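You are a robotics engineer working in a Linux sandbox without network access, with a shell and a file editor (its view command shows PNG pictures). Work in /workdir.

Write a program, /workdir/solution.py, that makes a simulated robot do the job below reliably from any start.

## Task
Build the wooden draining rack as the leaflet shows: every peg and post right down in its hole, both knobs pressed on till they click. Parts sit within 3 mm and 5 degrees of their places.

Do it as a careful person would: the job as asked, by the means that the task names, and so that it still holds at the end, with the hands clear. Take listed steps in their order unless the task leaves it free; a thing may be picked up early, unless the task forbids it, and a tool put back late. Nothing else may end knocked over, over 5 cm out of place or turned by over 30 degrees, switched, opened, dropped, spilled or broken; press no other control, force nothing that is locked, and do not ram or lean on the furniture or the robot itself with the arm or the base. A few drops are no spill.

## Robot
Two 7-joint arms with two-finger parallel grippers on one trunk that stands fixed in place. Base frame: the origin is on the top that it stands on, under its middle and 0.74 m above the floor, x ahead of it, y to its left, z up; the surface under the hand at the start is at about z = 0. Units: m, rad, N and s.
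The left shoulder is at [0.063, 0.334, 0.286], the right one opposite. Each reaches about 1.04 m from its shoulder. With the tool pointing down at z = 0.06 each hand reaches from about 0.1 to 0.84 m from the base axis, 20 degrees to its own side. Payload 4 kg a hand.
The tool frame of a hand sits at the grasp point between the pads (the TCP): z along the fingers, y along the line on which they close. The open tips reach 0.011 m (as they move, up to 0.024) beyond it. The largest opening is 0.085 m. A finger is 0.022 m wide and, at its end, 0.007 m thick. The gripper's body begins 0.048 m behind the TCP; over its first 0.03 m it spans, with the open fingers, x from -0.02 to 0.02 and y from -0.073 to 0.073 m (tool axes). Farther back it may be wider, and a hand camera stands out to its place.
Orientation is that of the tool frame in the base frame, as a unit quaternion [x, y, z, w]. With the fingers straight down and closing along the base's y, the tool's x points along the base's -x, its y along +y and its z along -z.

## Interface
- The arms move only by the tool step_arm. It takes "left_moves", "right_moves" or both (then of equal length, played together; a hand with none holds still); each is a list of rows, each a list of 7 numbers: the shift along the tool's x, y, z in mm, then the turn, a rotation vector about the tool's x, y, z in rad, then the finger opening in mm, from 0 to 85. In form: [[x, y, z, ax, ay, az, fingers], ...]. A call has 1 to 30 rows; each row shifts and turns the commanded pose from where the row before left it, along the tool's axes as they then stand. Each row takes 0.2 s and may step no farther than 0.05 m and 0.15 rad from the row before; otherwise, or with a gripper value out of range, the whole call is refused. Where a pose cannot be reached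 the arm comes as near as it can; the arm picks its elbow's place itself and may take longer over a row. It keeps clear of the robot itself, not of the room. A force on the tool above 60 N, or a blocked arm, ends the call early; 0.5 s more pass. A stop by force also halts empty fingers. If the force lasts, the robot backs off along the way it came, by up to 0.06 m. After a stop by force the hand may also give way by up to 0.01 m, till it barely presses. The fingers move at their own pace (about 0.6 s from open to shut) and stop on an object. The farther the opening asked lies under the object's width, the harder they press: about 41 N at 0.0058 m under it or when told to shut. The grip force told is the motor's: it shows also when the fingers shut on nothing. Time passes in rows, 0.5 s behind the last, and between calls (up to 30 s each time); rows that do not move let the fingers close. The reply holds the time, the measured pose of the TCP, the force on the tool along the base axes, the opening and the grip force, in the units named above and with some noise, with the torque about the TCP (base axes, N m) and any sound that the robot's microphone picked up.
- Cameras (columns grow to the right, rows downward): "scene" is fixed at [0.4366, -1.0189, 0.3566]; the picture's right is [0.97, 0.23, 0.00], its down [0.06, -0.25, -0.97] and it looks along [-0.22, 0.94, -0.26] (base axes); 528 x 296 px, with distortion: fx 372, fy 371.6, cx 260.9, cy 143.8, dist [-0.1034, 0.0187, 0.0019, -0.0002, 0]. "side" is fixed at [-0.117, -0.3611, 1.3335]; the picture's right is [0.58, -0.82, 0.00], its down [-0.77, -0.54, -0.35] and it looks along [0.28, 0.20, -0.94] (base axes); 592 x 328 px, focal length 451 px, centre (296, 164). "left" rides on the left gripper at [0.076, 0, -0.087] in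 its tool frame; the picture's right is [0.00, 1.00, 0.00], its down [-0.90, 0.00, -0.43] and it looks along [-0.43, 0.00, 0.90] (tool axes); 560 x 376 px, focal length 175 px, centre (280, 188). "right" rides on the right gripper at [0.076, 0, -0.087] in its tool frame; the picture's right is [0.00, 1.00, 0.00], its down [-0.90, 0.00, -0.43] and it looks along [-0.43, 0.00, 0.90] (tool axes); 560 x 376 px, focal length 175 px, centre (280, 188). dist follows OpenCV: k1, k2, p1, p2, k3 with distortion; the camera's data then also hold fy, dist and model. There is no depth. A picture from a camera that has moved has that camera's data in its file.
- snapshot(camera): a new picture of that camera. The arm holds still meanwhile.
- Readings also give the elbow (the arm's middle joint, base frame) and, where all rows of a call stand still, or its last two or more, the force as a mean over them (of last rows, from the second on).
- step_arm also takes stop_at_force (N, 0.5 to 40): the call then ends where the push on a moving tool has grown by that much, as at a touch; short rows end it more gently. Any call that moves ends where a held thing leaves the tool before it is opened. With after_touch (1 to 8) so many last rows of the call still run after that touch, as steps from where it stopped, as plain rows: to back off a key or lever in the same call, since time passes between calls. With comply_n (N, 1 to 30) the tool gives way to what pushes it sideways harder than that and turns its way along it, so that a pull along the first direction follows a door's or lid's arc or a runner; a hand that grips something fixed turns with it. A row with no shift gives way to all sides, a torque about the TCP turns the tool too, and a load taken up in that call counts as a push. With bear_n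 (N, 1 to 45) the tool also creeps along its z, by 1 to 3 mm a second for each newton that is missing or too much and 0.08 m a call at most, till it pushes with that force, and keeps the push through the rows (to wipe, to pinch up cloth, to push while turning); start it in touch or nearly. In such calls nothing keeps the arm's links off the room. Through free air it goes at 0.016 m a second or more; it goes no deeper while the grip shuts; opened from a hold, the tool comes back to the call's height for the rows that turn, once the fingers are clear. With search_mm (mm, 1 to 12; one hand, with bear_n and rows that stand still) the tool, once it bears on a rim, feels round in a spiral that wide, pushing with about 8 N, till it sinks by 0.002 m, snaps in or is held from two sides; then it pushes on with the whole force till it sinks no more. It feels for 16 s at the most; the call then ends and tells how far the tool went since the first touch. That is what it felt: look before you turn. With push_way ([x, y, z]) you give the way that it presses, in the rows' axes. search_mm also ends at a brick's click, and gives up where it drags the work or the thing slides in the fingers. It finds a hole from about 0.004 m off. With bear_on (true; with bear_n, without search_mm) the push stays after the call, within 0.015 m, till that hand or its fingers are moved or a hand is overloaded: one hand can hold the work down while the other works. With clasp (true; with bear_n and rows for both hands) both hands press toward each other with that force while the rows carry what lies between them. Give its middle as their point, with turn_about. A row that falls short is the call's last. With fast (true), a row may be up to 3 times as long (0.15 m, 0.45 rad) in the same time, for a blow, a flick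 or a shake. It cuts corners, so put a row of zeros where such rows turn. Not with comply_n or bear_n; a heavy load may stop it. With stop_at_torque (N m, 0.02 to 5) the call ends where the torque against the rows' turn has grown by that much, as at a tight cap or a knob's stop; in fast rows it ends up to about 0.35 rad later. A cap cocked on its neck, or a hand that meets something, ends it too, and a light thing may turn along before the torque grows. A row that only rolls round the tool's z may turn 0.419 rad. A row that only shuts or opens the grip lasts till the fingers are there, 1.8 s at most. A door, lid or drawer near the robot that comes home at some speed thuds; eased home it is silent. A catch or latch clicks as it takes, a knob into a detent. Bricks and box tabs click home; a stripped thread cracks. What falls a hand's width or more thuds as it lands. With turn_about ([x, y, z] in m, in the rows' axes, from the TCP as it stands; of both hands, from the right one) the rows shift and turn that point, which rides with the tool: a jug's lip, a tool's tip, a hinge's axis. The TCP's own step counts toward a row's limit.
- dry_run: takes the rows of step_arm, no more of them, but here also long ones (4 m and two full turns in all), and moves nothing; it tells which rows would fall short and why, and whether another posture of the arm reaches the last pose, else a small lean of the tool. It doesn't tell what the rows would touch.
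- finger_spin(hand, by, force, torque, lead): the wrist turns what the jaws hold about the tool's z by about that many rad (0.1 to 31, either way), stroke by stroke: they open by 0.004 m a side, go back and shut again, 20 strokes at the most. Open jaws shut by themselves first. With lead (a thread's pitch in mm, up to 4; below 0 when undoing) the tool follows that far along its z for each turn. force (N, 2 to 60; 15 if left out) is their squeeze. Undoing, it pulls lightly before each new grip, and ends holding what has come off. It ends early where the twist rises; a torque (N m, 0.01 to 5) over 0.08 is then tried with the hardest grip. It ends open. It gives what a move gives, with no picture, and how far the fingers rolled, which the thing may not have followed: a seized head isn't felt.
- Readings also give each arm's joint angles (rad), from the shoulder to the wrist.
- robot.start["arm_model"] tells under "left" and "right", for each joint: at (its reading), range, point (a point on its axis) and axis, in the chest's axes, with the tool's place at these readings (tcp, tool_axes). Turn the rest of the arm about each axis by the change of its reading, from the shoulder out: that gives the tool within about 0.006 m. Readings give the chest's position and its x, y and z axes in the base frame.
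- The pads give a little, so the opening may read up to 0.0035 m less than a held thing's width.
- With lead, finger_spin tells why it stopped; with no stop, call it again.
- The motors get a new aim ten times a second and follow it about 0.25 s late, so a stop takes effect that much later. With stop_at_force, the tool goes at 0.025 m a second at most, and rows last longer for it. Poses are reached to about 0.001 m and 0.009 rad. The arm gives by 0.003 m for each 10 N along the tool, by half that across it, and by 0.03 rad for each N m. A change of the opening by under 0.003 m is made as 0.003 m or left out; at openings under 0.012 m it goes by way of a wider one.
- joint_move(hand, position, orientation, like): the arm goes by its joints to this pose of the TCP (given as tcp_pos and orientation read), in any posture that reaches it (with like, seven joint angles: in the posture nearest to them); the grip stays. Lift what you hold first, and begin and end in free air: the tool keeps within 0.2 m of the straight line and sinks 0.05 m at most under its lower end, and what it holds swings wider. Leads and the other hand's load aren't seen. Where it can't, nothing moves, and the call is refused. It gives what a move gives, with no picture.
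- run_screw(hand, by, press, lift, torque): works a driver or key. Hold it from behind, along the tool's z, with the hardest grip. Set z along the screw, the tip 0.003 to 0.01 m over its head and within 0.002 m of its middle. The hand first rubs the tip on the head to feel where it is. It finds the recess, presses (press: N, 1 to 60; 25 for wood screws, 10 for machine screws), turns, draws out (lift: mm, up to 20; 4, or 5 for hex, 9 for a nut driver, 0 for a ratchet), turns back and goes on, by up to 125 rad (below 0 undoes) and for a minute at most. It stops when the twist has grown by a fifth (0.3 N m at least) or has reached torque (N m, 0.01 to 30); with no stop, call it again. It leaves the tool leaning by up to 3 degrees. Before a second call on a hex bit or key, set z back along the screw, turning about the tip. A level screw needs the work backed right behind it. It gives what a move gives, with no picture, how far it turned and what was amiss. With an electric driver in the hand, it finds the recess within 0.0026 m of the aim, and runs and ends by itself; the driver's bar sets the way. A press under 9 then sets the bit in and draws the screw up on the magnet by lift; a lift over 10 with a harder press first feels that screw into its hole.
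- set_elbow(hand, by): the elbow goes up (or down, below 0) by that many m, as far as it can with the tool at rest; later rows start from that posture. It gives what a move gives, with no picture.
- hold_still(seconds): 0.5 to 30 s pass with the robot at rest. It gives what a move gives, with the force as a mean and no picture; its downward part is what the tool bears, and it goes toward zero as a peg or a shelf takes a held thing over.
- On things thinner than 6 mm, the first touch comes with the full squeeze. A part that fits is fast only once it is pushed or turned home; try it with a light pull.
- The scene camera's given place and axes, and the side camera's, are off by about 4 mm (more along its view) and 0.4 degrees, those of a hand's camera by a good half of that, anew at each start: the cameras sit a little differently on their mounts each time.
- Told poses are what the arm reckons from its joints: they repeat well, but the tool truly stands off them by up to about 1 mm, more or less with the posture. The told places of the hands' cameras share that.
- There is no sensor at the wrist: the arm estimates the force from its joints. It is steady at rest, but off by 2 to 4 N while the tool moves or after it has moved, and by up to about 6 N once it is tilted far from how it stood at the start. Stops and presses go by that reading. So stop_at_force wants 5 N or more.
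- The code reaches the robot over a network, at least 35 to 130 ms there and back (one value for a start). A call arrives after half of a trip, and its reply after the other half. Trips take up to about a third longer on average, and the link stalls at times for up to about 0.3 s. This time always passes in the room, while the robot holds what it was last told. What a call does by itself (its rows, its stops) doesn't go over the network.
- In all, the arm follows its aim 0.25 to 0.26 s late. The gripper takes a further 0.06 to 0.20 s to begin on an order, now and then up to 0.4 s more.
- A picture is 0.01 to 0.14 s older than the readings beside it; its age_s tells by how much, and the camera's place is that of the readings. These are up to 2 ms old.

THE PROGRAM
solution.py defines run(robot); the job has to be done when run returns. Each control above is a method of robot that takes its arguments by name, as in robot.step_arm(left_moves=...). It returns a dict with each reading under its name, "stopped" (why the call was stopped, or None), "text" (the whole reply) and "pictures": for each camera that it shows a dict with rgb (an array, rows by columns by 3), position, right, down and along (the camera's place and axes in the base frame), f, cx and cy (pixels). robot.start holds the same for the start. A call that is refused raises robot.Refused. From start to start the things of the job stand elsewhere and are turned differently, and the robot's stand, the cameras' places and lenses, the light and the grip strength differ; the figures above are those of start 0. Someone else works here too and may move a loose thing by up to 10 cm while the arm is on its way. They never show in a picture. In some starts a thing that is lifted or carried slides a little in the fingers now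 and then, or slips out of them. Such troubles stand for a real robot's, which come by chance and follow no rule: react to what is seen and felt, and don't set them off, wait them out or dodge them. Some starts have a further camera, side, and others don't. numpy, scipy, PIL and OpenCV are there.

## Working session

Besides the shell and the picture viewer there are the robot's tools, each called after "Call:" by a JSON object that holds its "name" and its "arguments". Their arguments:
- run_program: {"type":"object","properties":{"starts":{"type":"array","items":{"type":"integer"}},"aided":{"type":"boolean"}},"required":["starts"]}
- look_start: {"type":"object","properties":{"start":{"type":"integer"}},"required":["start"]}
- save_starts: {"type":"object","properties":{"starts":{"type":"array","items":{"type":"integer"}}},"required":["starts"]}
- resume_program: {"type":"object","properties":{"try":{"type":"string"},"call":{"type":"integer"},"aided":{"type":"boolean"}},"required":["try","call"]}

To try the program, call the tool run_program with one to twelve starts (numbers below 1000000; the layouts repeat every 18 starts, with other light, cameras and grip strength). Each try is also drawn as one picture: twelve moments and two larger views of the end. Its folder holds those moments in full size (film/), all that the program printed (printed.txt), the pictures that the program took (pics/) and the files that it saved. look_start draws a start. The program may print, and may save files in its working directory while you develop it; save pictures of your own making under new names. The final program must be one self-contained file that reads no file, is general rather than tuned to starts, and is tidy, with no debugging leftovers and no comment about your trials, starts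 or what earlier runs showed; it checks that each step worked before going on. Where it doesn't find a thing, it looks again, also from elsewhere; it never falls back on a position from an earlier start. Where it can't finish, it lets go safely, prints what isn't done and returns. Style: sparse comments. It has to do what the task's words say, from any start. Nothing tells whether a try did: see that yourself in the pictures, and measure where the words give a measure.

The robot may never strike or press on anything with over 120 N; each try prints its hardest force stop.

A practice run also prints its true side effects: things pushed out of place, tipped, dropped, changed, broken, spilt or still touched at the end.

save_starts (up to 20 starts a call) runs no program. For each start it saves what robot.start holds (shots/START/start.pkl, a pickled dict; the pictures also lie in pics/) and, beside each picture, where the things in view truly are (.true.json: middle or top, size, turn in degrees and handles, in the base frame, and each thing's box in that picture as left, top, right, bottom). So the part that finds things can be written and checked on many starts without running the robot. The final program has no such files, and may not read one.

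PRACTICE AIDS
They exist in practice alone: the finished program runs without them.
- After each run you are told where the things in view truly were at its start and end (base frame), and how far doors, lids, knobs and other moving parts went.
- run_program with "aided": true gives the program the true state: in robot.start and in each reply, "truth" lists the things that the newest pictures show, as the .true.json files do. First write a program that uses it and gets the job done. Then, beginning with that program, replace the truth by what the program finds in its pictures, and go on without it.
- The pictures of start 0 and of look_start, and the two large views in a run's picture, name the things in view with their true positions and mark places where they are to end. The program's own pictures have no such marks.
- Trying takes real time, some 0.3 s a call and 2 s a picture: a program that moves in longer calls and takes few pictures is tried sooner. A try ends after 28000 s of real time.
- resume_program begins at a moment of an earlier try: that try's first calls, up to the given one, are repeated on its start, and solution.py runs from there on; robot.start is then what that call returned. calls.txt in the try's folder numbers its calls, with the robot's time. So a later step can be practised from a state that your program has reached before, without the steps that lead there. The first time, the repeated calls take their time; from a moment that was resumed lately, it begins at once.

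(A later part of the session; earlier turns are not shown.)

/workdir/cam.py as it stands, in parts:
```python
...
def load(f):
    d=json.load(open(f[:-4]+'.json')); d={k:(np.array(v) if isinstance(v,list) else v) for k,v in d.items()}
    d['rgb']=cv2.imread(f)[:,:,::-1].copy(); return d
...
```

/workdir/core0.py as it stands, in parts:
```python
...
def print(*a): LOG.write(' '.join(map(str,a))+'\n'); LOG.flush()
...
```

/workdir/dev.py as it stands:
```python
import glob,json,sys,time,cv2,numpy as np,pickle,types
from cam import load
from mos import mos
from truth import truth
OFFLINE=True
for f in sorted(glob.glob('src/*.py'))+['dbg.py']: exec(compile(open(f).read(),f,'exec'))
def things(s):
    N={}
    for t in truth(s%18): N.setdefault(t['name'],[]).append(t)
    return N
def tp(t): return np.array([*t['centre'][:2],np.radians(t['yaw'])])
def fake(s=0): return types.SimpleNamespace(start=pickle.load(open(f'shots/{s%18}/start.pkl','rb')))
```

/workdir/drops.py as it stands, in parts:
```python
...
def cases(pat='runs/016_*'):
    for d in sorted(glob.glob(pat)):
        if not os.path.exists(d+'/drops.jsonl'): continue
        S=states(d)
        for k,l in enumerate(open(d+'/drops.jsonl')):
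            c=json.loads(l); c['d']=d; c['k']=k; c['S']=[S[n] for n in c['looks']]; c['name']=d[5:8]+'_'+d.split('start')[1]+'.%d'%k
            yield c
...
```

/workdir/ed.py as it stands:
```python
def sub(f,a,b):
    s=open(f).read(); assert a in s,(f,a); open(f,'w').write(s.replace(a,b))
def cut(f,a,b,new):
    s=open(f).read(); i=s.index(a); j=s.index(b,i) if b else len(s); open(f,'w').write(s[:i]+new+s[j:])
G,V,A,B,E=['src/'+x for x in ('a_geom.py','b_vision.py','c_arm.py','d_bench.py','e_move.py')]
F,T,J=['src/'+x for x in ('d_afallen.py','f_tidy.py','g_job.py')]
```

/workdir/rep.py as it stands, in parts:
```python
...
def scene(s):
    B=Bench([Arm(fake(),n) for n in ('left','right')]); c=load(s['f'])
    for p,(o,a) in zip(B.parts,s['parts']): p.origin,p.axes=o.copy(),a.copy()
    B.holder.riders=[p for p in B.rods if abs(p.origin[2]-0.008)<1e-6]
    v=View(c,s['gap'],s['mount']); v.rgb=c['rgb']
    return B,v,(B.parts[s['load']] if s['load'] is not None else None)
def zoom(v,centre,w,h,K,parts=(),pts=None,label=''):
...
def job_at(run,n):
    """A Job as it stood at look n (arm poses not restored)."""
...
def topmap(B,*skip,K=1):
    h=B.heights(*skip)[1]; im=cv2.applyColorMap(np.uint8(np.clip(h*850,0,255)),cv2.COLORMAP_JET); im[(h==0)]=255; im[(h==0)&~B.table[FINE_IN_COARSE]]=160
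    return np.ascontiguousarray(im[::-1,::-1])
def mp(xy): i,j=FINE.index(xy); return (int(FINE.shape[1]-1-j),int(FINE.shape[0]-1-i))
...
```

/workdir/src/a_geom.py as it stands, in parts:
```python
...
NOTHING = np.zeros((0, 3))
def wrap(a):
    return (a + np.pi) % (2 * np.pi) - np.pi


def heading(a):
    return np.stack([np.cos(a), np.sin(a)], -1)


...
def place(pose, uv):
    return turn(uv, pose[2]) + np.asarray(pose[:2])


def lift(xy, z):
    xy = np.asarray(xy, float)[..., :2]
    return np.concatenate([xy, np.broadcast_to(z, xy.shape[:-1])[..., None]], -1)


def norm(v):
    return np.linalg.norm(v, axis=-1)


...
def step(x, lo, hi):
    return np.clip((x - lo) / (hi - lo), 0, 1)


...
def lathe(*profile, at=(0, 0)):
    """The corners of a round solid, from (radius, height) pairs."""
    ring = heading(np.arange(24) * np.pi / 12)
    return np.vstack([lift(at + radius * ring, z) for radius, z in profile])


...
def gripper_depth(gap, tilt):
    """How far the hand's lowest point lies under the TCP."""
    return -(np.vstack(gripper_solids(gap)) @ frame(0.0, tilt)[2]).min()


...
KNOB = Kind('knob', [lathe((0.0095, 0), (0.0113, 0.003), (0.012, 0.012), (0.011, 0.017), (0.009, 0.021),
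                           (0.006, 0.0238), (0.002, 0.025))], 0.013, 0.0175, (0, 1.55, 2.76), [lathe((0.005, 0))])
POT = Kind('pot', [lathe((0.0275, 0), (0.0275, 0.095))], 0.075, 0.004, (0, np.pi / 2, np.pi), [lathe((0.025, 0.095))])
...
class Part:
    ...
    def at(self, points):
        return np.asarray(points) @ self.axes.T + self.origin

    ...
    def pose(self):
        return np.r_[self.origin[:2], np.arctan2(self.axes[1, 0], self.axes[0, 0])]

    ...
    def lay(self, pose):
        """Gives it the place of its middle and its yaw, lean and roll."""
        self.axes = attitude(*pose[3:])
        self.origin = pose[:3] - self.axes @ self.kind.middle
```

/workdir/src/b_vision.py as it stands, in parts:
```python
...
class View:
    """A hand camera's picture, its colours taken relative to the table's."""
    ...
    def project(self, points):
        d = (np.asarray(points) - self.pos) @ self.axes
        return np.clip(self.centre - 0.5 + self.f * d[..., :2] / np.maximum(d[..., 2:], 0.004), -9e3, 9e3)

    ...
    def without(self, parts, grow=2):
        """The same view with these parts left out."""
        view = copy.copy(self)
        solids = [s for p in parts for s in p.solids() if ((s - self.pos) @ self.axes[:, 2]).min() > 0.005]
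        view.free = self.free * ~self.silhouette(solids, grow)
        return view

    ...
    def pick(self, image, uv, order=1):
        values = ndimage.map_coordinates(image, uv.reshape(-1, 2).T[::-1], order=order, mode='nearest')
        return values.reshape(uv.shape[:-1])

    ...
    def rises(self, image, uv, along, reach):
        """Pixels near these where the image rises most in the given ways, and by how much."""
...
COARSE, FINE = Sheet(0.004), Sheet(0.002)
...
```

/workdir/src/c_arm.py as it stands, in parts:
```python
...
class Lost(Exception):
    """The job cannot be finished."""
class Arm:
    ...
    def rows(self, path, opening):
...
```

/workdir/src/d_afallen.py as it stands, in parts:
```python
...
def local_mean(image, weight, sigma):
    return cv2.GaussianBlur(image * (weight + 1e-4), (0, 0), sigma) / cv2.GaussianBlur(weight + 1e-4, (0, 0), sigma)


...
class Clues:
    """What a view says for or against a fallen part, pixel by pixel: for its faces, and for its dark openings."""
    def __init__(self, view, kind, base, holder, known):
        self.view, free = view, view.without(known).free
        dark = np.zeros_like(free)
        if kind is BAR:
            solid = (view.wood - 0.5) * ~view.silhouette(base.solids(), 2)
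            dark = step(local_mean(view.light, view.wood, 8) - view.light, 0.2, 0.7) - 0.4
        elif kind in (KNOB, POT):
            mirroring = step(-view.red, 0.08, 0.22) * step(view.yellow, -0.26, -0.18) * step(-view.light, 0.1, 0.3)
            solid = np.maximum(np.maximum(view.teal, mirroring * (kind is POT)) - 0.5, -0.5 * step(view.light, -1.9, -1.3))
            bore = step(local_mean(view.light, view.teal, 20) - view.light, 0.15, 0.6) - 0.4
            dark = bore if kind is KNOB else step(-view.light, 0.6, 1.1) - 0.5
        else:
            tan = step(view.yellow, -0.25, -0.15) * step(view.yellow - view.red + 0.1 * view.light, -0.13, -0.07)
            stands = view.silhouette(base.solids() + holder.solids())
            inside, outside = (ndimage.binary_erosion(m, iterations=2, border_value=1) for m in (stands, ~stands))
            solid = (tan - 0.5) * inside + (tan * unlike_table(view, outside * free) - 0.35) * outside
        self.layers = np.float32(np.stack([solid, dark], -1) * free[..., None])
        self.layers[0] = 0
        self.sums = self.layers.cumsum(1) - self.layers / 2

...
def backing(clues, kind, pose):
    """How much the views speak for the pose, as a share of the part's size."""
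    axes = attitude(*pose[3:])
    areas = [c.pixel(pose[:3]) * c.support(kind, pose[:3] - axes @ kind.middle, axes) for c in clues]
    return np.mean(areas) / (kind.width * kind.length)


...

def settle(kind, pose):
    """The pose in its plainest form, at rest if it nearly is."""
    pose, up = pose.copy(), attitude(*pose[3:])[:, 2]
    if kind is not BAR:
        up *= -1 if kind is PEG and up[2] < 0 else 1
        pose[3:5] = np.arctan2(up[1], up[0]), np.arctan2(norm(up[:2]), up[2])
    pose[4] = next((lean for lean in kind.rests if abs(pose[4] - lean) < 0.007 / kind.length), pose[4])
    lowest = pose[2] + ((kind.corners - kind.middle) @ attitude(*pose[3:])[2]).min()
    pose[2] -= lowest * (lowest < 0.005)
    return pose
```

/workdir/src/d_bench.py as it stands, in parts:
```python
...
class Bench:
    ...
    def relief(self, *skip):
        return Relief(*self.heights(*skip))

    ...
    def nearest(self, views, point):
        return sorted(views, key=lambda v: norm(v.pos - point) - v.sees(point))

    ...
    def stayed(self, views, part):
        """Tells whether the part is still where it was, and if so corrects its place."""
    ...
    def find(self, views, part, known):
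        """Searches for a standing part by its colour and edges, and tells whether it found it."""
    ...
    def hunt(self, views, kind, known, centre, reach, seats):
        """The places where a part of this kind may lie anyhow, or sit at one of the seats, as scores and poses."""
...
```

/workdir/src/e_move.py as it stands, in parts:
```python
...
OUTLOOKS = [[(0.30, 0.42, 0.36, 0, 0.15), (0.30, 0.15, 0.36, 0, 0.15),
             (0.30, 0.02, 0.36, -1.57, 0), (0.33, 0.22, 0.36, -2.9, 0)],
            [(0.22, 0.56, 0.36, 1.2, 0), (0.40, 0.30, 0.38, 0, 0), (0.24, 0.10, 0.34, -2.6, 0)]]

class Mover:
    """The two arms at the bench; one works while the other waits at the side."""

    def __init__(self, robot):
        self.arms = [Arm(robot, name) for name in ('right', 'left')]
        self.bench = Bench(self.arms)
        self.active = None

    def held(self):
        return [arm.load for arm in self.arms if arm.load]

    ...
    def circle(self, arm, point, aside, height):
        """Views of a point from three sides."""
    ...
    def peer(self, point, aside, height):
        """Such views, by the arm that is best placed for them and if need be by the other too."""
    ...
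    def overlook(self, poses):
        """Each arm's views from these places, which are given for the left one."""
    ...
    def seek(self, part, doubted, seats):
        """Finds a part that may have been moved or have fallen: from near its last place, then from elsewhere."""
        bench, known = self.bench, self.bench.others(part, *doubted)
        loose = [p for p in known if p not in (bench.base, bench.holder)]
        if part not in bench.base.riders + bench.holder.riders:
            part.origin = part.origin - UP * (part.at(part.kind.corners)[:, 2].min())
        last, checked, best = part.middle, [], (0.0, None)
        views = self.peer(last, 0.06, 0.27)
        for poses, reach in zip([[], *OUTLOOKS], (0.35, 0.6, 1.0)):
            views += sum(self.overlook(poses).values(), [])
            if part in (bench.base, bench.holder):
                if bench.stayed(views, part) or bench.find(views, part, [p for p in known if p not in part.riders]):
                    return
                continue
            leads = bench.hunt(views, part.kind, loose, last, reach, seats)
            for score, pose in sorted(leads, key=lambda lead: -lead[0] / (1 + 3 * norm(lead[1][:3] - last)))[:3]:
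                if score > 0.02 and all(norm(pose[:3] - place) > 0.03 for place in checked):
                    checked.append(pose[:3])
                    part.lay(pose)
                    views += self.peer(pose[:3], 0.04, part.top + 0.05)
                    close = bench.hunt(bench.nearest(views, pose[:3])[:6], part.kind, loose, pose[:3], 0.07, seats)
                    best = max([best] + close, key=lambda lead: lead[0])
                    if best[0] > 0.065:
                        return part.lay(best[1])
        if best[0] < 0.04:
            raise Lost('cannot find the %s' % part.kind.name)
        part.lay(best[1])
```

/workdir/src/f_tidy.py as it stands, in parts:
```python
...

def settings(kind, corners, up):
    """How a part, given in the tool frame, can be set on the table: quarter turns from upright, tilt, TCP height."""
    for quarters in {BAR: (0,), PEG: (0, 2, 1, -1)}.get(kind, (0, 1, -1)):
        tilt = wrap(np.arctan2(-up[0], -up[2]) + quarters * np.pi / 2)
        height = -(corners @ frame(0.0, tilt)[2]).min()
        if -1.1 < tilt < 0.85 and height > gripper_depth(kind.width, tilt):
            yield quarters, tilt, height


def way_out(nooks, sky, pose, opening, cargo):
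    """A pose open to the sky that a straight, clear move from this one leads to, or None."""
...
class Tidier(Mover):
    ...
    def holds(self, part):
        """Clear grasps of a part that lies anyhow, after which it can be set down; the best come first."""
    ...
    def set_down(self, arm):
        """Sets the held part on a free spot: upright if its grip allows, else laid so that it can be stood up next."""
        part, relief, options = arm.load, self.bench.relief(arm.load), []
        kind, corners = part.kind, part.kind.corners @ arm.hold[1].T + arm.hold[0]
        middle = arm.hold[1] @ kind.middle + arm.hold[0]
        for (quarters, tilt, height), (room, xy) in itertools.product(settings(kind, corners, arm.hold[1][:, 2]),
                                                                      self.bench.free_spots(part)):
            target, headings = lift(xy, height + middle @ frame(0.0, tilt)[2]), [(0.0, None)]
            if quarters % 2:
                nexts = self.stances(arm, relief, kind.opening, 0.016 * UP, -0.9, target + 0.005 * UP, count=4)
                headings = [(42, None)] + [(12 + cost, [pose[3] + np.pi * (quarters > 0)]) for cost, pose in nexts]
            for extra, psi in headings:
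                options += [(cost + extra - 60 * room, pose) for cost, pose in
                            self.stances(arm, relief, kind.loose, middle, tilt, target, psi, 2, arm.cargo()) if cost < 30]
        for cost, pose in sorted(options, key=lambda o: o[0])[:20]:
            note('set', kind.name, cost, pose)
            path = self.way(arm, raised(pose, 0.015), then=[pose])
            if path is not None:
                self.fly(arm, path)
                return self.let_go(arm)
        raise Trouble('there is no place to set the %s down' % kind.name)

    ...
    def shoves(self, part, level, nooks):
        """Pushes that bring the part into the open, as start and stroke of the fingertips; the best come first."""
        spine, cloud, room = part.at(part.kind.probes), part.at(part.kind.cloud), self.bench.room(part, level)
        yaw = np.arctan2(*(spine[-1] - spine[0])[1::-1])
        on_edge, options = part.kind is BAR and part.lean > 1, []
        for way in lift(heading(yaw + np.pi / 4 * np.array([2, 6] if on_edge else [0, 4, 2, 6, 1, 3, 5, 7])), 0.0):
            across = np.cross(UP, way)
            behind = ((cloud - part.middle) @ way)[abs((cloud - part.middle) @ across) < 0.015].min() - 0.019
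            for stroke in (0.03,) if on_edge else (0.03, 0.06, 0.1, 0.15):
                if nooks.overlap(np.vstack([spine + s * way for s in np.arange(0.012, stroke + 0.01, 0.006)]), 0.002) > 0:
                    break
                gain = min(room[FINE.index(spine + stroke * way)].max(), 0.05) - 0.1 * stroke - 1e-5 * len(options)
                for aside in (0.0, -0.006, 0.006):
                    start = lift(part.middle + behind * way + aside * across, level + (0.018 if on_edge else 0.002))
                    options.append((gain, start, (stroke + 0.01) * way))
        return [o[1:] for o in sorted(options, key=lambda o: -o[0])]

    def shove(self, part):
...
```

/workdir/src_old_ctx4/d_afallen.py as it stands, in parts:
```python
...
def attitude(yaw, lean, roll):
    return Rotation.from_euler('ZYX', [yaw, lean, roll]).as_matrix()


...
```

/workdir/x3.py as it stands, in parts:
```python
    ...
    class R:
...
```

View /workdir/viz/a.png

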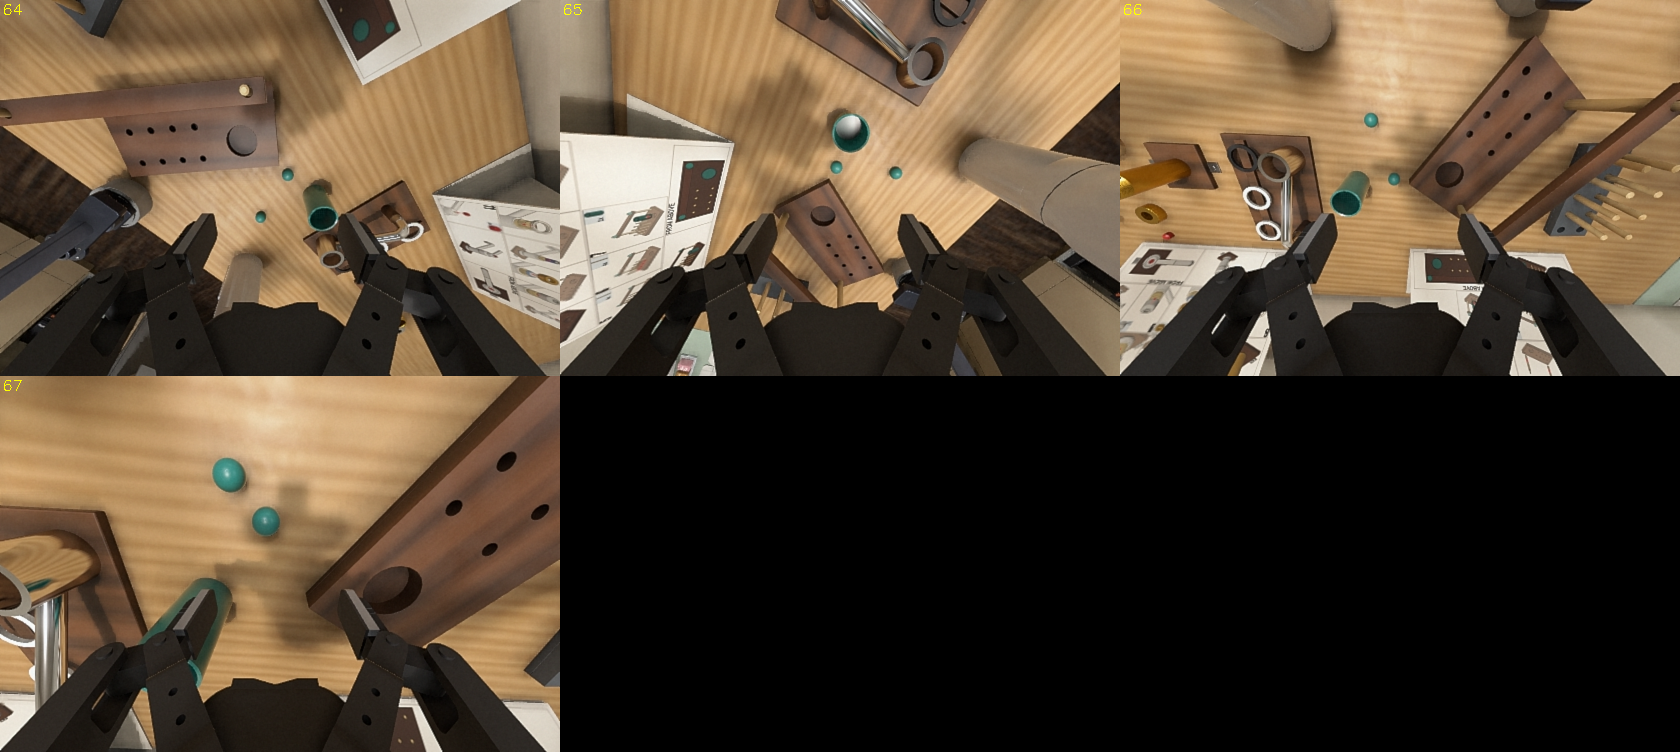

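```bash
cd /workdir && cat > t23.py <<'EOF'
from drops import *
out=[]
for c in cases('runs/'+sys.argv[1]+'_*'):
    if not c['truth'] or c['truth']['name']!='rail knob': continue
    if len(sys.argv)>2 and c['name'][4:] not in sys.argv[2:]: continue
    views=[scene(s)[1] for s in c['S']]; B=scene(c['S'][0])[0]; T=np.array(c['truth']['centre'])
    vs=B.nearest(views,T)[:6]
    for v in vs: out.append(zoom(v,v.project(T),44,44,3,label=c['name'][4:]+' %d'%c['truth']['tilt']))
    out+=[np.zeros_like(out[-1])]*(6-len(vs))
mos(out,'viz/a.png',12,1)
EOF
python3 t23.py '02[34]'; cat drops.py
```

```text
from rep import *
def cases(pat='runs/016_*'):
    for d in sorted(glob.glob(pat)):
        if not os.path.exists(d+'/drops.jsonl'): continue
        S=states(d)
        for k,l in enumerate(open(d+'/drops.jsonl')):
            c=json.loads(l); c['d']=d; c['k']=k; c['S']=[S[n] for n in c['looks']]; c['name']=d[5:8]+'_'+d.split('start')[1]+'.%d'%k
            yield c
if __name__=='__main__':
    out=[]
    for c in cases():
        if c['name'][4:] not in sys.argv[1:]: continue
        P=np.array(c['truth']['centre'])
        for s in c['S'][:3]:
            B,v,_=scene(s); rgb=v.rgb; p=v.project(P)
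            out.append(zoom(v,p,80,80,3,label=c['name']))
            v.rgb=np.repeat(np.clip(v.jade*400,0,255).astype(np.uint8)[...,None],3,2); out.append(zoom(v,p,80,80,3,label='jade'))
    mos(out,'viz/a.png',6,1)
```

View /workdir/viz/a.png

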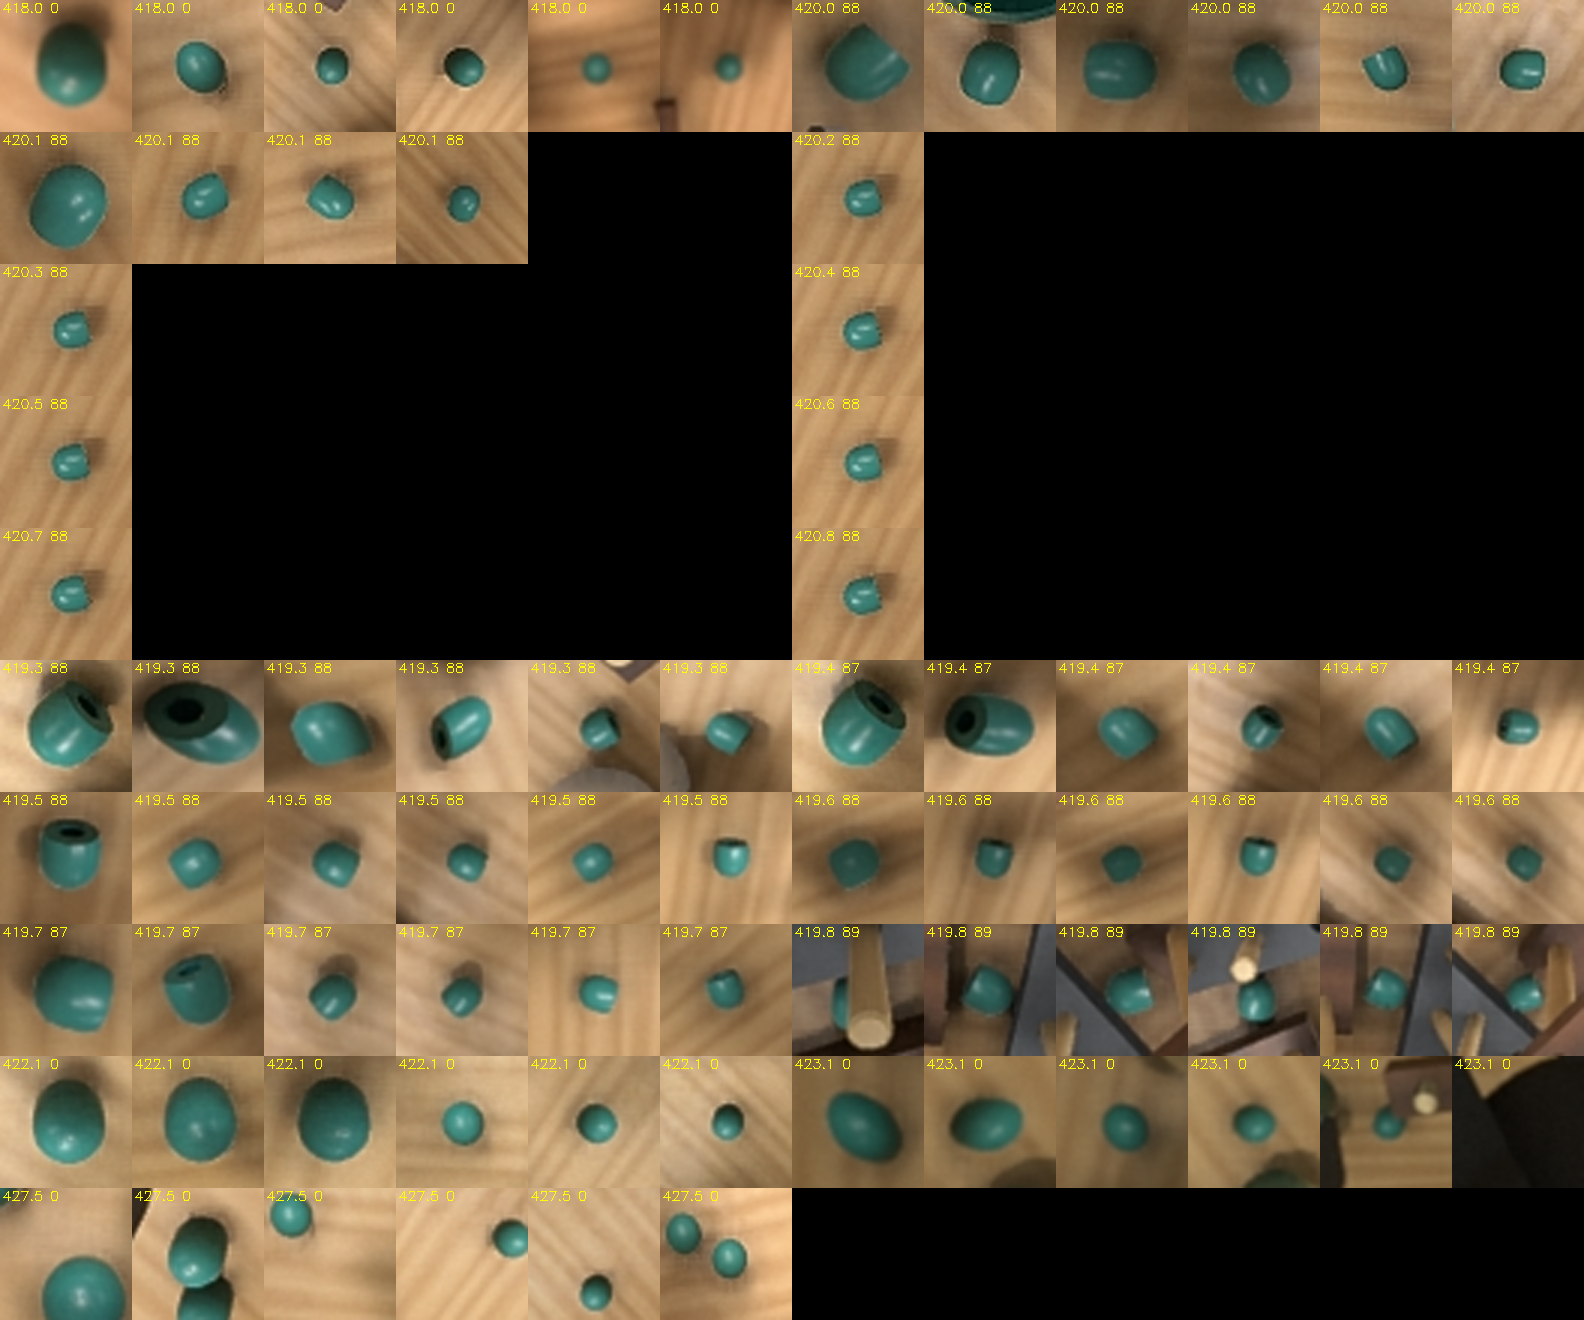

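```bash
cd /workdir && cat > t24.py <<'EOF'
from drops import *
import pickle
ways=heading(np.arange(48)*np.pi/24)
D=[]
for c in cases('runs/0*'):
    if not c['truth'] or c['truth']['name']!='rail knob' or c['name'] in('024_423.1','024_427.5') or (c['name'][:7]=='023_420' and c['k']>1): continue
    views=[scene(s)[1] for s in c['S']]; B=scene(c['S'][0])[0]; T=np.array(c['truth']['centre']); part=B.parts[c['part']]
    B.table=(COARSE.xy[...,0]>-0.05)&(COARSE.xy[...,0]<0.7)&(abs(COARSE.xy[...,1])<0.6); B.clutter*=0
    known=[p for p in B.parts[2:] if p is not part and p.origin[0]>-0.9]
    vs=B.nearest(views,T)[:6]; C=B.hunt(vs,KNOB,known,T,0.07,[]); pose=C[0][1]
    rec=[]
    for v in vs:
        w=v.without(known+B.trunk); centre=v.project(pose[:3])
        cl=Clues(v,KNOB,B.base,B.holder,known+B.trunk)
        x0,y0=np.clip(centre.astype(int)-40,0,(480,296)); s=np.s_[y0:y0+80,x0:x0+80]
        u=copy.copy(w)
        for k,val in list(u.__dict__.items()):
            if isinstance(val,np.ndarray) and val.shape[:2]==(376,560): setattr(u,k,val[s].copy())
        u.centre=u.centre-(x0,y0); rec.append(u.__dict__)
    D.append((c['name'],c['truth']['tilt'],T,pose,rec)); print(c['name'],c['truth']['tilt'],np.degrees(pose[3:5]).round(),end=' | ')
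pickle.dump(D,open('/tmp/knobs.pkl','wb'))
EOF
python3 t24.py
```

```text
016_1.0 0 [0. 0.] | 016_1.1 0 [-0.  0.] | 016_2.0 89 [0. 0.] | 016_2.1 88 [-0.  0.] | 016_3.0 0 [-0.  0.] | 016_4.0 0 [-0.  0.] | 016_4.1 89 [0. 0.] | 017_10.3 88 [0. 0.] | 017_10.4 0 [-0.  0.] | 017_12.2 158 [0. 0.] | 017_12.3 158 [-0.  0.] | 017_6.3 89 [0. 0.] | 017_6.4 88 [0. 0.] | 017_7.2 0 [0. 0.] | 017_7.3 89 [-0.  0.] | 017_8.2 0 [110.  89.] | 017_9.2 0 [0. 0.] | 017_9.3 88 [0. 0.] | 018_20.1 0 [-0.  0.] | 023_418.0 0 [-0.  0.] | 023_420.0 88 [-0.  0.] | 023_420.1 88 [0. 0.] | 024_419.3 88 [-0.  0.] | 024_419.4 87 [ 1. 89.] | 024_419.5 88 [0. 0.] | 024_419.6 88 [-0.  0.] | 024_419.7 87 [0. 0.] | 024_419.8 89 [-125.   89.] | 024_422.1 0 [0. 0.] | 
numpy/_core/fromnumeric.py:3860: RuntimeWarning: Mean of empty slice.
  return _methods._mean(a, axis=axis, dtype=dtype,
numpy/_core/_methods.py:144: RuntimeWarning: invalid value encountered in scalar divide
  ret = ret.dtype.type(ret / rcount)
```

```bash
cd /workdir && sed -i 's|    return np.mean(areas) / (kind.width \* kind.length)|    return sum(areas) / (kind.width * kind.length * max(len(areas), 1))|' src/d_afallen.py && python3 t24.py; cat > t25.py <<'EOF'
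from rep import *
import pickle
D=pickle.load(open('/tmp/knobs.pkl','rb'))
ways=heading(np.arange(48)*np.pi/24)
def radii(uv):
    """distance to hull along ways from the origin"""
    h=(uv@ways.T).max(-2); c=ways@ways.T
    return np.where(c>0.3,h[...,None,:]/np.maximum(c,0.3),1e9).min(-1)
def mk(d):
    v=View.__new__(View); v.__dict__.update(d); return v
A_=np.array([(0,0,0)]+[(y,l,0) for l in (1.55,2.76) for y in np.arange(36)*np.pi/18]); AX=attitude(*A_.T) if 0 else np.array([attitude(*a) for a in A_])
def costs(rec,pose,corners,mode):
    pts=np.einsum('aij,pj->api',AX,corners-KNOB.middle)+pose[:3]; tot=[]
    for d in rec:
        v=mk(d); c=v.project(pose[:3]); model=radii(v.project(pts)-c); r0=model.mean(0)
        img=v.red if mode==0 else -v.jade if mode==1 else np.exp(v.red)
        found,rise=v.rises(img,c+r0[:,None]*ways,ways,0.35*r0.mean()+1)
        w=step(rise/max(np.median(rise),1e-3),0.3,0.6)*v.pick(v.free,found,0)
        if w.sum()<30: continue
        off=norm(found-c)-model; rows=np.c_[ways,np.ones(48)]
        fit=np.linalg.lstsq(rows*w[:,None],(off*w).T,rcond=None)[0]; res=off-(rows@fit).T
        s=0.2+0.02*r0.mean()
        tot.append((np.log1p((res/s)**2)*w).sum(1)/48)
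    return np.sum(tot,0),len(tot)
if __name__=='__main__':
  for name,tilt,T,pose,rec in D:
    s='%s %3d old %3d |'%(name,tilt,np.degrees(pose[4]))
    for mode in (0,2):
        c,n=costs(rec,pose,KNOB.corners,mode); g=[c[0],c[1:37].min(),c[37:].min()]; k=c.argmin()
        s+=' n%d %.2f %.2f %.2f -> %3d yaw %4d %s |'%(n,*g,np.degrees(A_[k,1]),np.degrees(wrap(A_[k,0]-pose[3])),'ok ' if abs(np.degrees(A_[k,1])-tilt)<20 else 'BAD')
    print(s)
EOF
python3 t25.py
```

```text
016_1.0 0 [0. 0.] | 016_1.1 0 [-0.  0.] | 016_2.0 89 [-174.   89.] | 016_2.1 88 [86. 89.] | 016_3.0 0 [-0.  0.] | 016_4.0 0 [-0.  0.] | 016_4.1 89 [157.  89.] | 017_10.3 88 [72. 89.] | 017_10.4 0 [-0.  0.] | 017_12.2 158 [-170.  158.] | 017_12.3 158 [-174.  158.] | 017_6.3 89 [0. 0.] | 017_6.4 88 [-66.  89.] | 017_7.2 0 [0. 0.] | 017_7.3 89 [ 6. 89.] | 017_8.2 0 [110.  89.] | 017_9.2 0 [-88.  89.] | 017_9.3 88 [-90.  89.] | 018_20.1 0 [-169.   89.] | 023_418.0 0 [-0.  0.] | 023_420.0 88 [25. 89.] | 023_420.1 88 [-144.   89.] | 024_419.3 88 [170.  89.] | 024_419.4 87 [177.  89.] | 024_419.5 88 [93. 89.] | 024_419.6 88 [-0.  0.] | 024_419.7 87 [0. 0.] | 024_419.8 89 [63. 89.] | 024_422.1 0 [0. 0.] | 016_1.0   0 old   0 | n5 0.60 4.20 2.14 ->   0 yaw    0 ok  | n5 0.49 4.30 2.19 ->   0 yaw    0 ok  |
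016_1.1   0 old   0 | n5 1.17 4.42 2.06 ->   0 yaw    0 ok  | n5 1.39 4.85 2.50 ->   0 yaw    0 ok  |
016_2.0  89 old  88 | n2 1.64 0.46 1.02 ->  88 yaw    4 ok  | n2 1.83 0.61 1.14 ->  88 yaw    4 ok  |
016_2.1  88 old  88 | n5 4.07 3.09 3.34 ->  88 yaw    3 ok  | n5 4.22 3.02 3.52 ->  88 yaw    3 ok  |
016_3.0   0 old   0 | n3 0.19 1.84 0.57 ->   0 yaw    0 ok  | n3 0.22 1.76 0.62 ->   0 yaw    0 ok  |
016_4.0   0 old   0 | n4 0.30 3.27 1.44 ->   0 yaw    0 ok  | n4 0.36 3.27 1.51 ->   0 yaw    0 ok  |
016_4.1  89 old  88 | n5 4.60 1.95 4.37 ->  88 yaw    3 ok  | n5 4.43 2.01 3.99 ->  88 yaw    3 ok  |
017_10.3  88 old  88 | n5 3.63 1.75 3.44 ->  88 yaw   -1 ok  | n5 3.52 2.03 3.45 ->  88 yaw   -1 ok  |
017_10.4   0 old   0 | n5 0.65 4.79 2.34 ->   0 yaw    0 ok  | n5 0.87 4.85 2.40 ->   0 yaw    0 ok  |
017_12.2 158 old 158 | n4 4.29 5.84 3.60 -> 158 yaw  -10 ok  | n4 3.53 3.33 0.82 -> 158 yaw  -10 ok  |
017_12.3 158 old 158 | n5 4.89 4.87 3.53 -> 158 yaw   -6 ok  | n5 3.88 4.12 1.88 -> 158 yaw    3 ok  |
017_6.3  89 old   0 | n3 1.54 1.70 1.05 -> 158 yaw   80 BAD | n3 1.52 1.75 1.10 -> 158 yaw   80 BAD |
017_6.4  88 old  88 | n2 2.72 2.20 2.40 ->  88 yaw   96 ok  | n2 2.54 2.09 2.26 ->  88 yaw   96 ok  |
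017_7.2   0 old   0 | n3 0.25 2.48 1.16 ->   0 yaw    0 ok  | n3 0.35 2.43 1.08 ->   0 yaw    0 ok  |
017_7.3  89 old  88 | n2 1.36 0.65 0.84 ->  88 yaw   -6 ok  | n2 1.31 0.61 0.84 ->  88 yaw    3 ok  |Traceback (most recent call last):
  File "/workdir/t25.py", line 29, in <module>
    c,n=costs(rec,pose,KNOB.corners,mode); g=[c[0],c[1:37].min(),c[37:].min()]; k=c.argmin()
                                              ~^^^
IndexError: invalid index to scalar variable.
```

```bash
cd /workdir && cat > t26.py <<'EOF'
from t25 import *
obs=[]
for name,tilt,T,pose,rec in D:
    if tilt>100 or name in('017_6.3','017_6.4','017_8.2','024_419.8','016_2.1'): continue
    try: c,n=costs(rec,pose,KNOB.corners,2); k=0 if tilt==0 else 1+c[1:37].argmin()
    except Exception: continue
    O=[]
    for d in rec:
        v=mk(d); c=v.project(pose[:3]); r0=radii(v.project((KNOB.corners-KNOB.middle)@AX[k].T+pose[:3])-c)
        found,rise=v.rises(np.exp(v.red),c+r0[:,None]*ways,ways,0.25*r0.mean()+1); w=step(rise/max(np.median(rise),1e-3),0.3,0.6)*v.pick(v.free,found,0)
        if w.sum()>40 and r0.mean()>7: O.append((v,c,norm(found-c),w))
    if O: obs.append((A_[k],pose,O))
zs=np.array([0,2,5,9,13,17,21,23.8,25])/1000
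def res(x):
    corners=lathe(*zip(x[:9]/1000,zs)); R=[]
    for i,(a,pose,O) in enumerate(obs):
        pts=(corners-KNOB.middle)@attitude(a[0]+x[9+i]*0.1,a[1],0).T+pose[:3]
        for v,c,r,w in O:
            off=r-radii(v.project(pts)-c); rows=np.c_[ways,np.ones(48)]
            R.append((off-rows@np.linalg.lstsq(rows*w[:,None],off*w,rcond=None)[0])*w)
    return np.r_[np.concatenate(R),(x[4]-12)*30,x[9:]*0.1]
x=np.r_[np.interp(zs*1000,[0,3,12,17,21,23.8,25],[9.5,11.3,12,11,9,6,2])+0.05*np.array([0,1,1,1,0,0,0,0,0]),np.zeros(len(obs))]
print(len(obs),sum(len(o[2]) for o in obs),np.std(res(x))); r=least_squares(res,x,loss='cauchy',f_scale=0.4,diff_step=None,x_scale=1,max_nfev=30); print(r.x[:9].round(2),np.std(res(r.x)))
EOF
python3 t26.py
```

```text
18 44 0.40667260294858193
[10.07 11.88 12.46 12.81 12.85 12.13  9.98  6.78  3.76] 0.6321496917922959
```

```bash
cd /workdir && sed -i 's|corners=lathe(\*zip(x\[:9\]/1000,zs)); R=\[\]|corners=lathe(*zip(np.r_[x[:4],12,x[5:9]]/1000,0.0125+(zs-0.0125)*x[4]/12)); R=[]|; s|(x\[4\]-12)\*30,||' t26.py && python3 t26.py; grep -A8 '"rail knob"' shots/0/pics/*left*.true.json | tr -d ' \n' | head -c 600
```

```text
18 44 0.3608045151679552
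[10.67 11.11 11.76 12.03 11.02 11.34  9.35  6.52  3.93] 0.3069234300620659
{"time_s":0.0,"things":[{"name":"rackbase","centre":[0.276,-0.2,0.015],"size":[0.3,0.144,0.03],"yaw":-68.0,"tilt":0,"foot_top_z":[0.0,0.03],"box":[83,0,245,64]},{"name":"platepeg","centre":[0.143,0.075,0.056],"size":[0.012,0.012,0.095],"yaw":-106.0,"tilt":0,"foot_top_z":[0.008,0.103]},{"name":"platepeg","centre":[0.155,0.118,0.056],"size":[0.012,0.012,0.095],"yaw":-106.0,"tilt":0,"foot_top_z":[0.008,0.103]},{"name":"platepeg","centre":[0.186,0.062,0.056],"size":[0.012,0.012,0.095],"yaw":-106.0,"tilt":0,"foot_top_z":[0.008,0.103]},{"name":"platepeg","centre":[0.198,0.106,0.056],"size":[0.012,0.
```

```bash
cd /workdir && cat > t27.py <<'EOF'
from t25 import *
P={'old':KNOB.corners,'new':lathe((0.0106,0),(0.0117,0.004),(0.012,0.010),(0.0113,0.017),(0.0092,0.021),(0.0062,0.0238),(0.002,0.025))}
for name,tilt,T,pose,rec in D:
    s='%-10s %3d was %3d |'%(name,tilt,np.degrees(pose[4]))
    for k,cor in P.items():
        c,n=costs(rec,pose,cor,2)
        if not n: continue
        g=[c[0],c[1:37].min(),c[37:].min()]; k=c.argmin()
        s+=' n%d %.2f %.2f %.2f -> %3d yaw %4d %s |'%(n,*g,np.degrees(A_[k,1]),np.degrees(wrap(A_[k,0]-pose[3])),'ok ' if abs(np.degrees(A_[k,1])-tilt)<20 else 'BAD')
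    print(s)
EOF
python3 t27.py
```

```text
016_1.0      0 was   0 | n5 0.49 4.30 2.19 ->   0 yaw    0 ok  | n5 0.75 4.69 2.90 ->   0 yaw    0 ok  |
016_1.1      0 was   0 | n5 1.39 4.85 2.50 ->   0 yaw    0 ok  | n5 1.36 5.05 3.30 ->   0 yaw    0 ok  |
016_2.0     89 was  88 | n2 1.83 0.61 1.14 ->  88 yaw    4 ok  | n2 1.88 0.75 1.08 ->  88 yaw    4 ok  |
016_2.1     88 was  88 | n5 4.22 3.02 3.52 ->  88 yaw    3 ok  | n5 4.46 3.46 3.89 ->  88 yaw    3 ok  |
016_3.0      0 was   0 | n3 0.22 1.76 0.62 ->   0 yaw    0 ok  | n3 0.31 1.87 0.93 ->   0 yaw    0 ok  |
016_4.0      0 was   0 | n4 0.36 3.27 1.51 ->   0 yaw    0 ok  | n4 0.41 3.60 1.94 ->   0 yaw    0 ok  |
016_4.1     89 was  88 | n5 4.43 2.01 3.99 ->  88 yaw    3 ok  | n5 4.70 2.18 4.57 ->  88 yaw    3 ok  |
017_10.3    88 was  88 | n5 3.52 2.03 3.45 ->  88 yaw   -1 ok  | n5 3.49 2.39 3.74 ->  88 yaw   -1 ok  |
017_10.4     0 was   0 | n5 0.87 4.85 2.40 ->   0 yaw    0 ok  | n5 1.11 5.26 3.32 ->   0 yaw    0 ok  |
017_12.2   158 was 158 | n4 3.53 3.33 0.82 -> 158 yaw  -10 ok  | n4 3.71 3.80 0.89 -> 158 yaw  -10 ok  |
017_12.3   158 was 158 | n5 3.88 4.12 1.88 -> 158 yaw    3 ok  | n5 4.28 4.55 2.23 -> 158 yaw   -6 ok  |
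017_6.3     89 was   0 | n3 1.52 1.75 1.10 -> 158 yaw   80 BAD | n3 1.86 2.06 1.35 -> 158 yaw   90 BAD |
017_6.4     88 was  88 | n2 2.54 2.09 2.26 ->  88 yaw   96 ok  | n2 2.63 2.08 2.26 ->  88 yaw   96 ok  |
017_7.2      0 was   0 | n3 0.35 2.43 1.08 ->   0 yaw    0 ok  | n3 0.60 2.66 1.27 ->   0 yaw    0 ok  |
017_7.3     89 was  88 | n2 1.31 0.61 0.84 ->  88 yaw    3 ok  | n2 1.32 0.69 0.98 ->  88 yaw    3 ok  |
017_8.2      0 was  88 |
017_9.2      0 was  88 | n3 0.65 1.71 0.83 ->   0 yaw   88 ok  | n3 0.77 1.80 0.98 ->   0 yaw   88 ok  |
017_9.3     88 was  88 | n2 1.27 0.88 1.15 ->  88 yaw    0 ok  | n2 1.61 1.04 1.25 ->  88 yaw    0 ok  |
018_20.1     0 was  88 | n5 4.63 3.76 4.46 ->  88 yaw  178 BAD | n5 4.38 4.11 4.52 ->  88 yaw  178 BAD |
023_418.0    0 was   0 | n6 1.02 4.48 2.49 ->   0 yaw    0 ok  | n6 1.04 4.84 3.34 ->   0 yaw    0 ok  |
023_420.0   88 was  88 | n6 5.31 2.12 4.05 ->  88 yaw   -5 ok  | n6 5.69 2.68 4.59 ->  88 yaw   -5 ok  |
023_420.1   88 was  88 | n4 2.74 0.90 1.80 ->  88 yaw    4 ok  | n4 3.13 1.37 2.25 ->  88 yaw    4 ok  |
024_419.3   88 was  88 | n6 4.95 3.57 5.07 ->  88 yaw    0 ok  | n6 5.59 3.69 5.48 ->  88 yaw    0 ok  |
024_419.4   87 was  88 | n6 5.28 3.38 4.48 ->  88 yaw    2 ok  | n6 6.07 4.06 4.88 ->  88 yaw   -7 ok  |
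024_419.5   88 was  88 | n6 4.19 2.73 3.81 ->  88 yaw   -2 ok  | n6 4.65 3.35 4.47 ->  88 yaw   -2 ok  |
024_419.6   88 was   0 | n6 4.10 2.26 3.55 ->  88 yaw   90 ok  | n6 4.26 2.81 4.16 ->  88 yaw   90 ok  |
024_419.7   87 was   0 | n6 5.45 2.22 4.12 ->  88 yaw  -19 ok  | n6 5.96 2.80 4.51 ->  88 yaw  -19 ok  |
024_419.8   89 was  88 | n5 4.94 2.54 4.28 ->  88 yaw    6 ok  | n5 5.11 2.69 4.40 ->  88 yaw   -3 ok  |
024_422.1    0 was   0 | n6 0.98 6.17 3.39 ->   0 yaw    0 ok  | n6 1.14 6.84 4.01 ->   0 yaw    0 ok  |
```

```bash
cd /workdir && cat > /tmp/e.py <<'EOF'
from ed import *
sub(F,'def settle(','''def orient_knob(views, pose):
    """The pose with the attitude whose outline has the shape that the views show, whatever its size and place."""
    angles = [pose[3:]] + [(yaw, lean, 0) for lean in KNOB.rests for yaw in np.arange(36 if lean else 1) * np.pi / 18]
    corners = np.array([(KNOB.corners - KNOB.middle) @ attitude(*a).T for a in angles]) + pose[:3]
    ways = heading(np.arange(48) * np.pi / 24)
    rows, cost = lift(ways, 1.0), np.zeros(len(angles))
    for view in views:
        centre = view.project(pose[:3])
        extent = ((view.project(corners) - centre) @ ways.T).max(1)
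        radii = np.where(ways @ ways.T > 0.3, extent[:, None] / np.maximum(ways @ ways.T, 0.3), np.inf).min(-1)
        found, rise = view.rises(np.exp(view.red), centre + radii.mean(0)[:, None] * ways, ways, 0.35 * radii.mean() + 1)
        weight = step(rise / max(np.median(rise), 1e-3), 0.3, 0.6) * view.pick(view.free, found, 0)
        if weight.sum() > 30:
            off = (norm(found - centre) - radii).T
            off -= rows @ np.linalg.lstsq(rows * weight[:, None], off * weight[:, None], rcond=None)[0]
            cost += weight @ np.log1p((off / (0.2 + 0.02 * radii.mean())) ** 2)
    return np.r_[pose[:3], angles[cost.argmin()]]


def settle(''')
sub(G,"0.013, 0.0175, (0, 1.55, 2.76), [lathe((0.005, 0))])","0.013, 0.0175, (0, 1.55, 2.76))")
sub(F,'''            bore = step(local_mean(view.light, view.teal, 20) - view.light, 0.15, 0.6) - 0.4
            dark = bore if kind is KNOB else step(-view.light, 0.6, 1.1) - 0.5
''','''            dark = step(-view.light, 0.6, 1.1) - 0.5
''')
cut(E,"        last, checked, best = part.middle","\0" and None,'''        last, checked, best = part.middle, [], (0.0, None, [])
        views = self.peer(last, 0.06, 0.27)
        for poses, reach in zip([[], *OUTLOOKS], (0.35, 0.6, 1.0)):
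            views += sum(self.overlook(poses).values(), [])
            if part in (bench.base, bench.holder):
                if bench.stayed(views, part) or bench.find(views, part, [p for p in known if p not in part.riders]):
                    return
                continue
            leads, fresh = bench.hunt(views, part.kind, loose, last, reach, seats), []
            for score, pose in sorted(leads, key=lambda lead: -lead[0] / (1 + 3 * norm(lead[1][:3] - last)))[:3]:
                if best[0] < SURE and score > 0.02 and all(norm(pose[:3] - place) > 0.03 for place in checked):
                    checked.append(pose[:3])
                    part.lay(pose)
                    fresh += self.peer(pose[:3], 0.04, part.top + 0.05)
                    near = bench.nearest(views + fresh, pose[:3])[:6]
                    close = [(*lead, near) for lead in bench.hunt(near, part.kind, loose, pose[:3], 0.07, seats)]
                    best = max([best] + close, key=lambda lead: lead[0])
            if best[0] > SURE:
                break
            views = fresh or views
        score, pose, views = best
        if score < 0.6 * SURE:
            raise Lost('cannot find the %s' % part.kind.name)
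        part.lay(orient_knob([v.without(loose) for v in views], pose) if part.kind is KNOB else pose)
''')
sub(E,"\n\nclass Mover:","\nSURE = 0.07\n\n\nclass Mover:")
sub(T,'''def settings(kind, corners, up):''','''def settings(kind, corners, up, slack=0.0):''')
sub(T,"if -1.1 < tilt < 0.85 and height > gripper_depth(kind.width, tilt):","if -1.1 - slack < tilt < 0.85 + slack and height + 0.02 * slack > gripper_depth(kind.width, tilt):")
sub(T,"settings(kind, corners, arm.hold[1][:, 2]),","settings(kind, corners, arm.hold[1][:, 2], 0.06),")
sub(T,'''        for way in lift(heading(yaw + np.pi / 4 * np.array([2, 6] if on_edge else [0, 4, 2, 6, 1, 3, 5, 7])), 0.0):''',
'''        for way in lift(heading(yaw + np.pi / 12 * np.array([6, 18] if on_edge else range(24))), 0.0):''')
EOF
PYTHONPATH=. python3 /tmp/e.py && sed -n '1,12p' src/e_move.py && cat > t28.py <<'EOF'
# offline: what would tidy do?  t28.py RUN_START look partindex
from rep import *
J,S=job_at(sys.argv[1],int(sys.argv[2])); B=J.bench
c=[json.loads(l) for l in open(glob.glob('runs/'+sys.argv[1].replace('_','_start'))[0]+'/drops.jsonl')][int(sys.argv[3])]
part=B.parts[c['part']]; print(part.kind.name,part.middle,part.lean,c['truth']['centre'])
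t0=time.time(); H=J.holds(part); print('holds',len(H),[round(h[0],1) for h in H[:5]],time.time()-t0)
sky=B.relief(part); print('with way out',sum(way_out(n,sky,p,o,NOTHING) is not None for _,a,o,p,n in H[:80]))
class Done(Exception): pass
def way(arm,goal,opening=0,then=()): print('way',arm.name,goal,then); raise Done
J.way=way
try: J.shove(part)
except (Done,Lost) as e: print(repr(e),time.time()-t0)
im=topmap(B,part)
for q in part.at(part.kind.probes): cv2.circle(im,mp(q),int(part.kind.width/0.004),(255,0,255),1)
x,y=mp(part.middle); cv2.imwrite('viz/a.png',cv2.resize(im[max(y-100,0):y+100,max(x-130,0):x+130],None,fx=3,fy=3,interpolation=0))
EOF
tail -30 runs/024_start419/log.txt | grep -v "^      \|dry" | cut -c1-200; python3 t28.py 024_419 149 8
```

```text
# ---------------------------------------------------------------- getting about and looking round

OUTLOOKS = [[(0.30, 0.42, 0.36, 0, 0.15), (0.30, 0.15, 0.36, 0, 0.15),
             (0.30, 0.02, 0.36, -1.57, 0), (0.33, 0.22, 0.36, -2.9, 0)],
            [(0.22, 0.56, 0.36, 1.2, 0), (0.40, 0.30, 0.38, 0, 0), (0.24, 0.10, 0.34, -2.6, 0)]]

SURE = 0.07


class Mover:
    look#144 r
    look#145 r
    look#146 r
   hunt peg 3 ((0.243 [0.355 0.100 0.048] [0.000 0.000]) (0.026 [0.084 0.012 0.041] [-0.198 0.630]) (0.026 [0.057 0.276 0.006] [-0.258 1.571]))
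    look#147 r
    look#148 r
    look#149 r
   hunt peg 6 ((0.257 [0.355 0.100 0.048] [-0.000 0.000]) (-0.015 [0.281 0.099 0.006] [1.557 1.571]) (-0.084 [0.391 0.095 0.006] [2.976 1.571]))
SOUGHT peg looks 144-149 uv [-0.106 0.152] z 0.048 lean 0 (true 0 err (-0.000 -1.000 -1.000))
END (knob knob peg peg peg peg peg peg peg peg pot)
knob [0.248 0.169 0.012] 1.55 [0.249, 0.169, 0.012]
holds 0 [] 0.4370284080505371
with way out 0
Lost('no hand gets at the knob') 1.767418622970581
```

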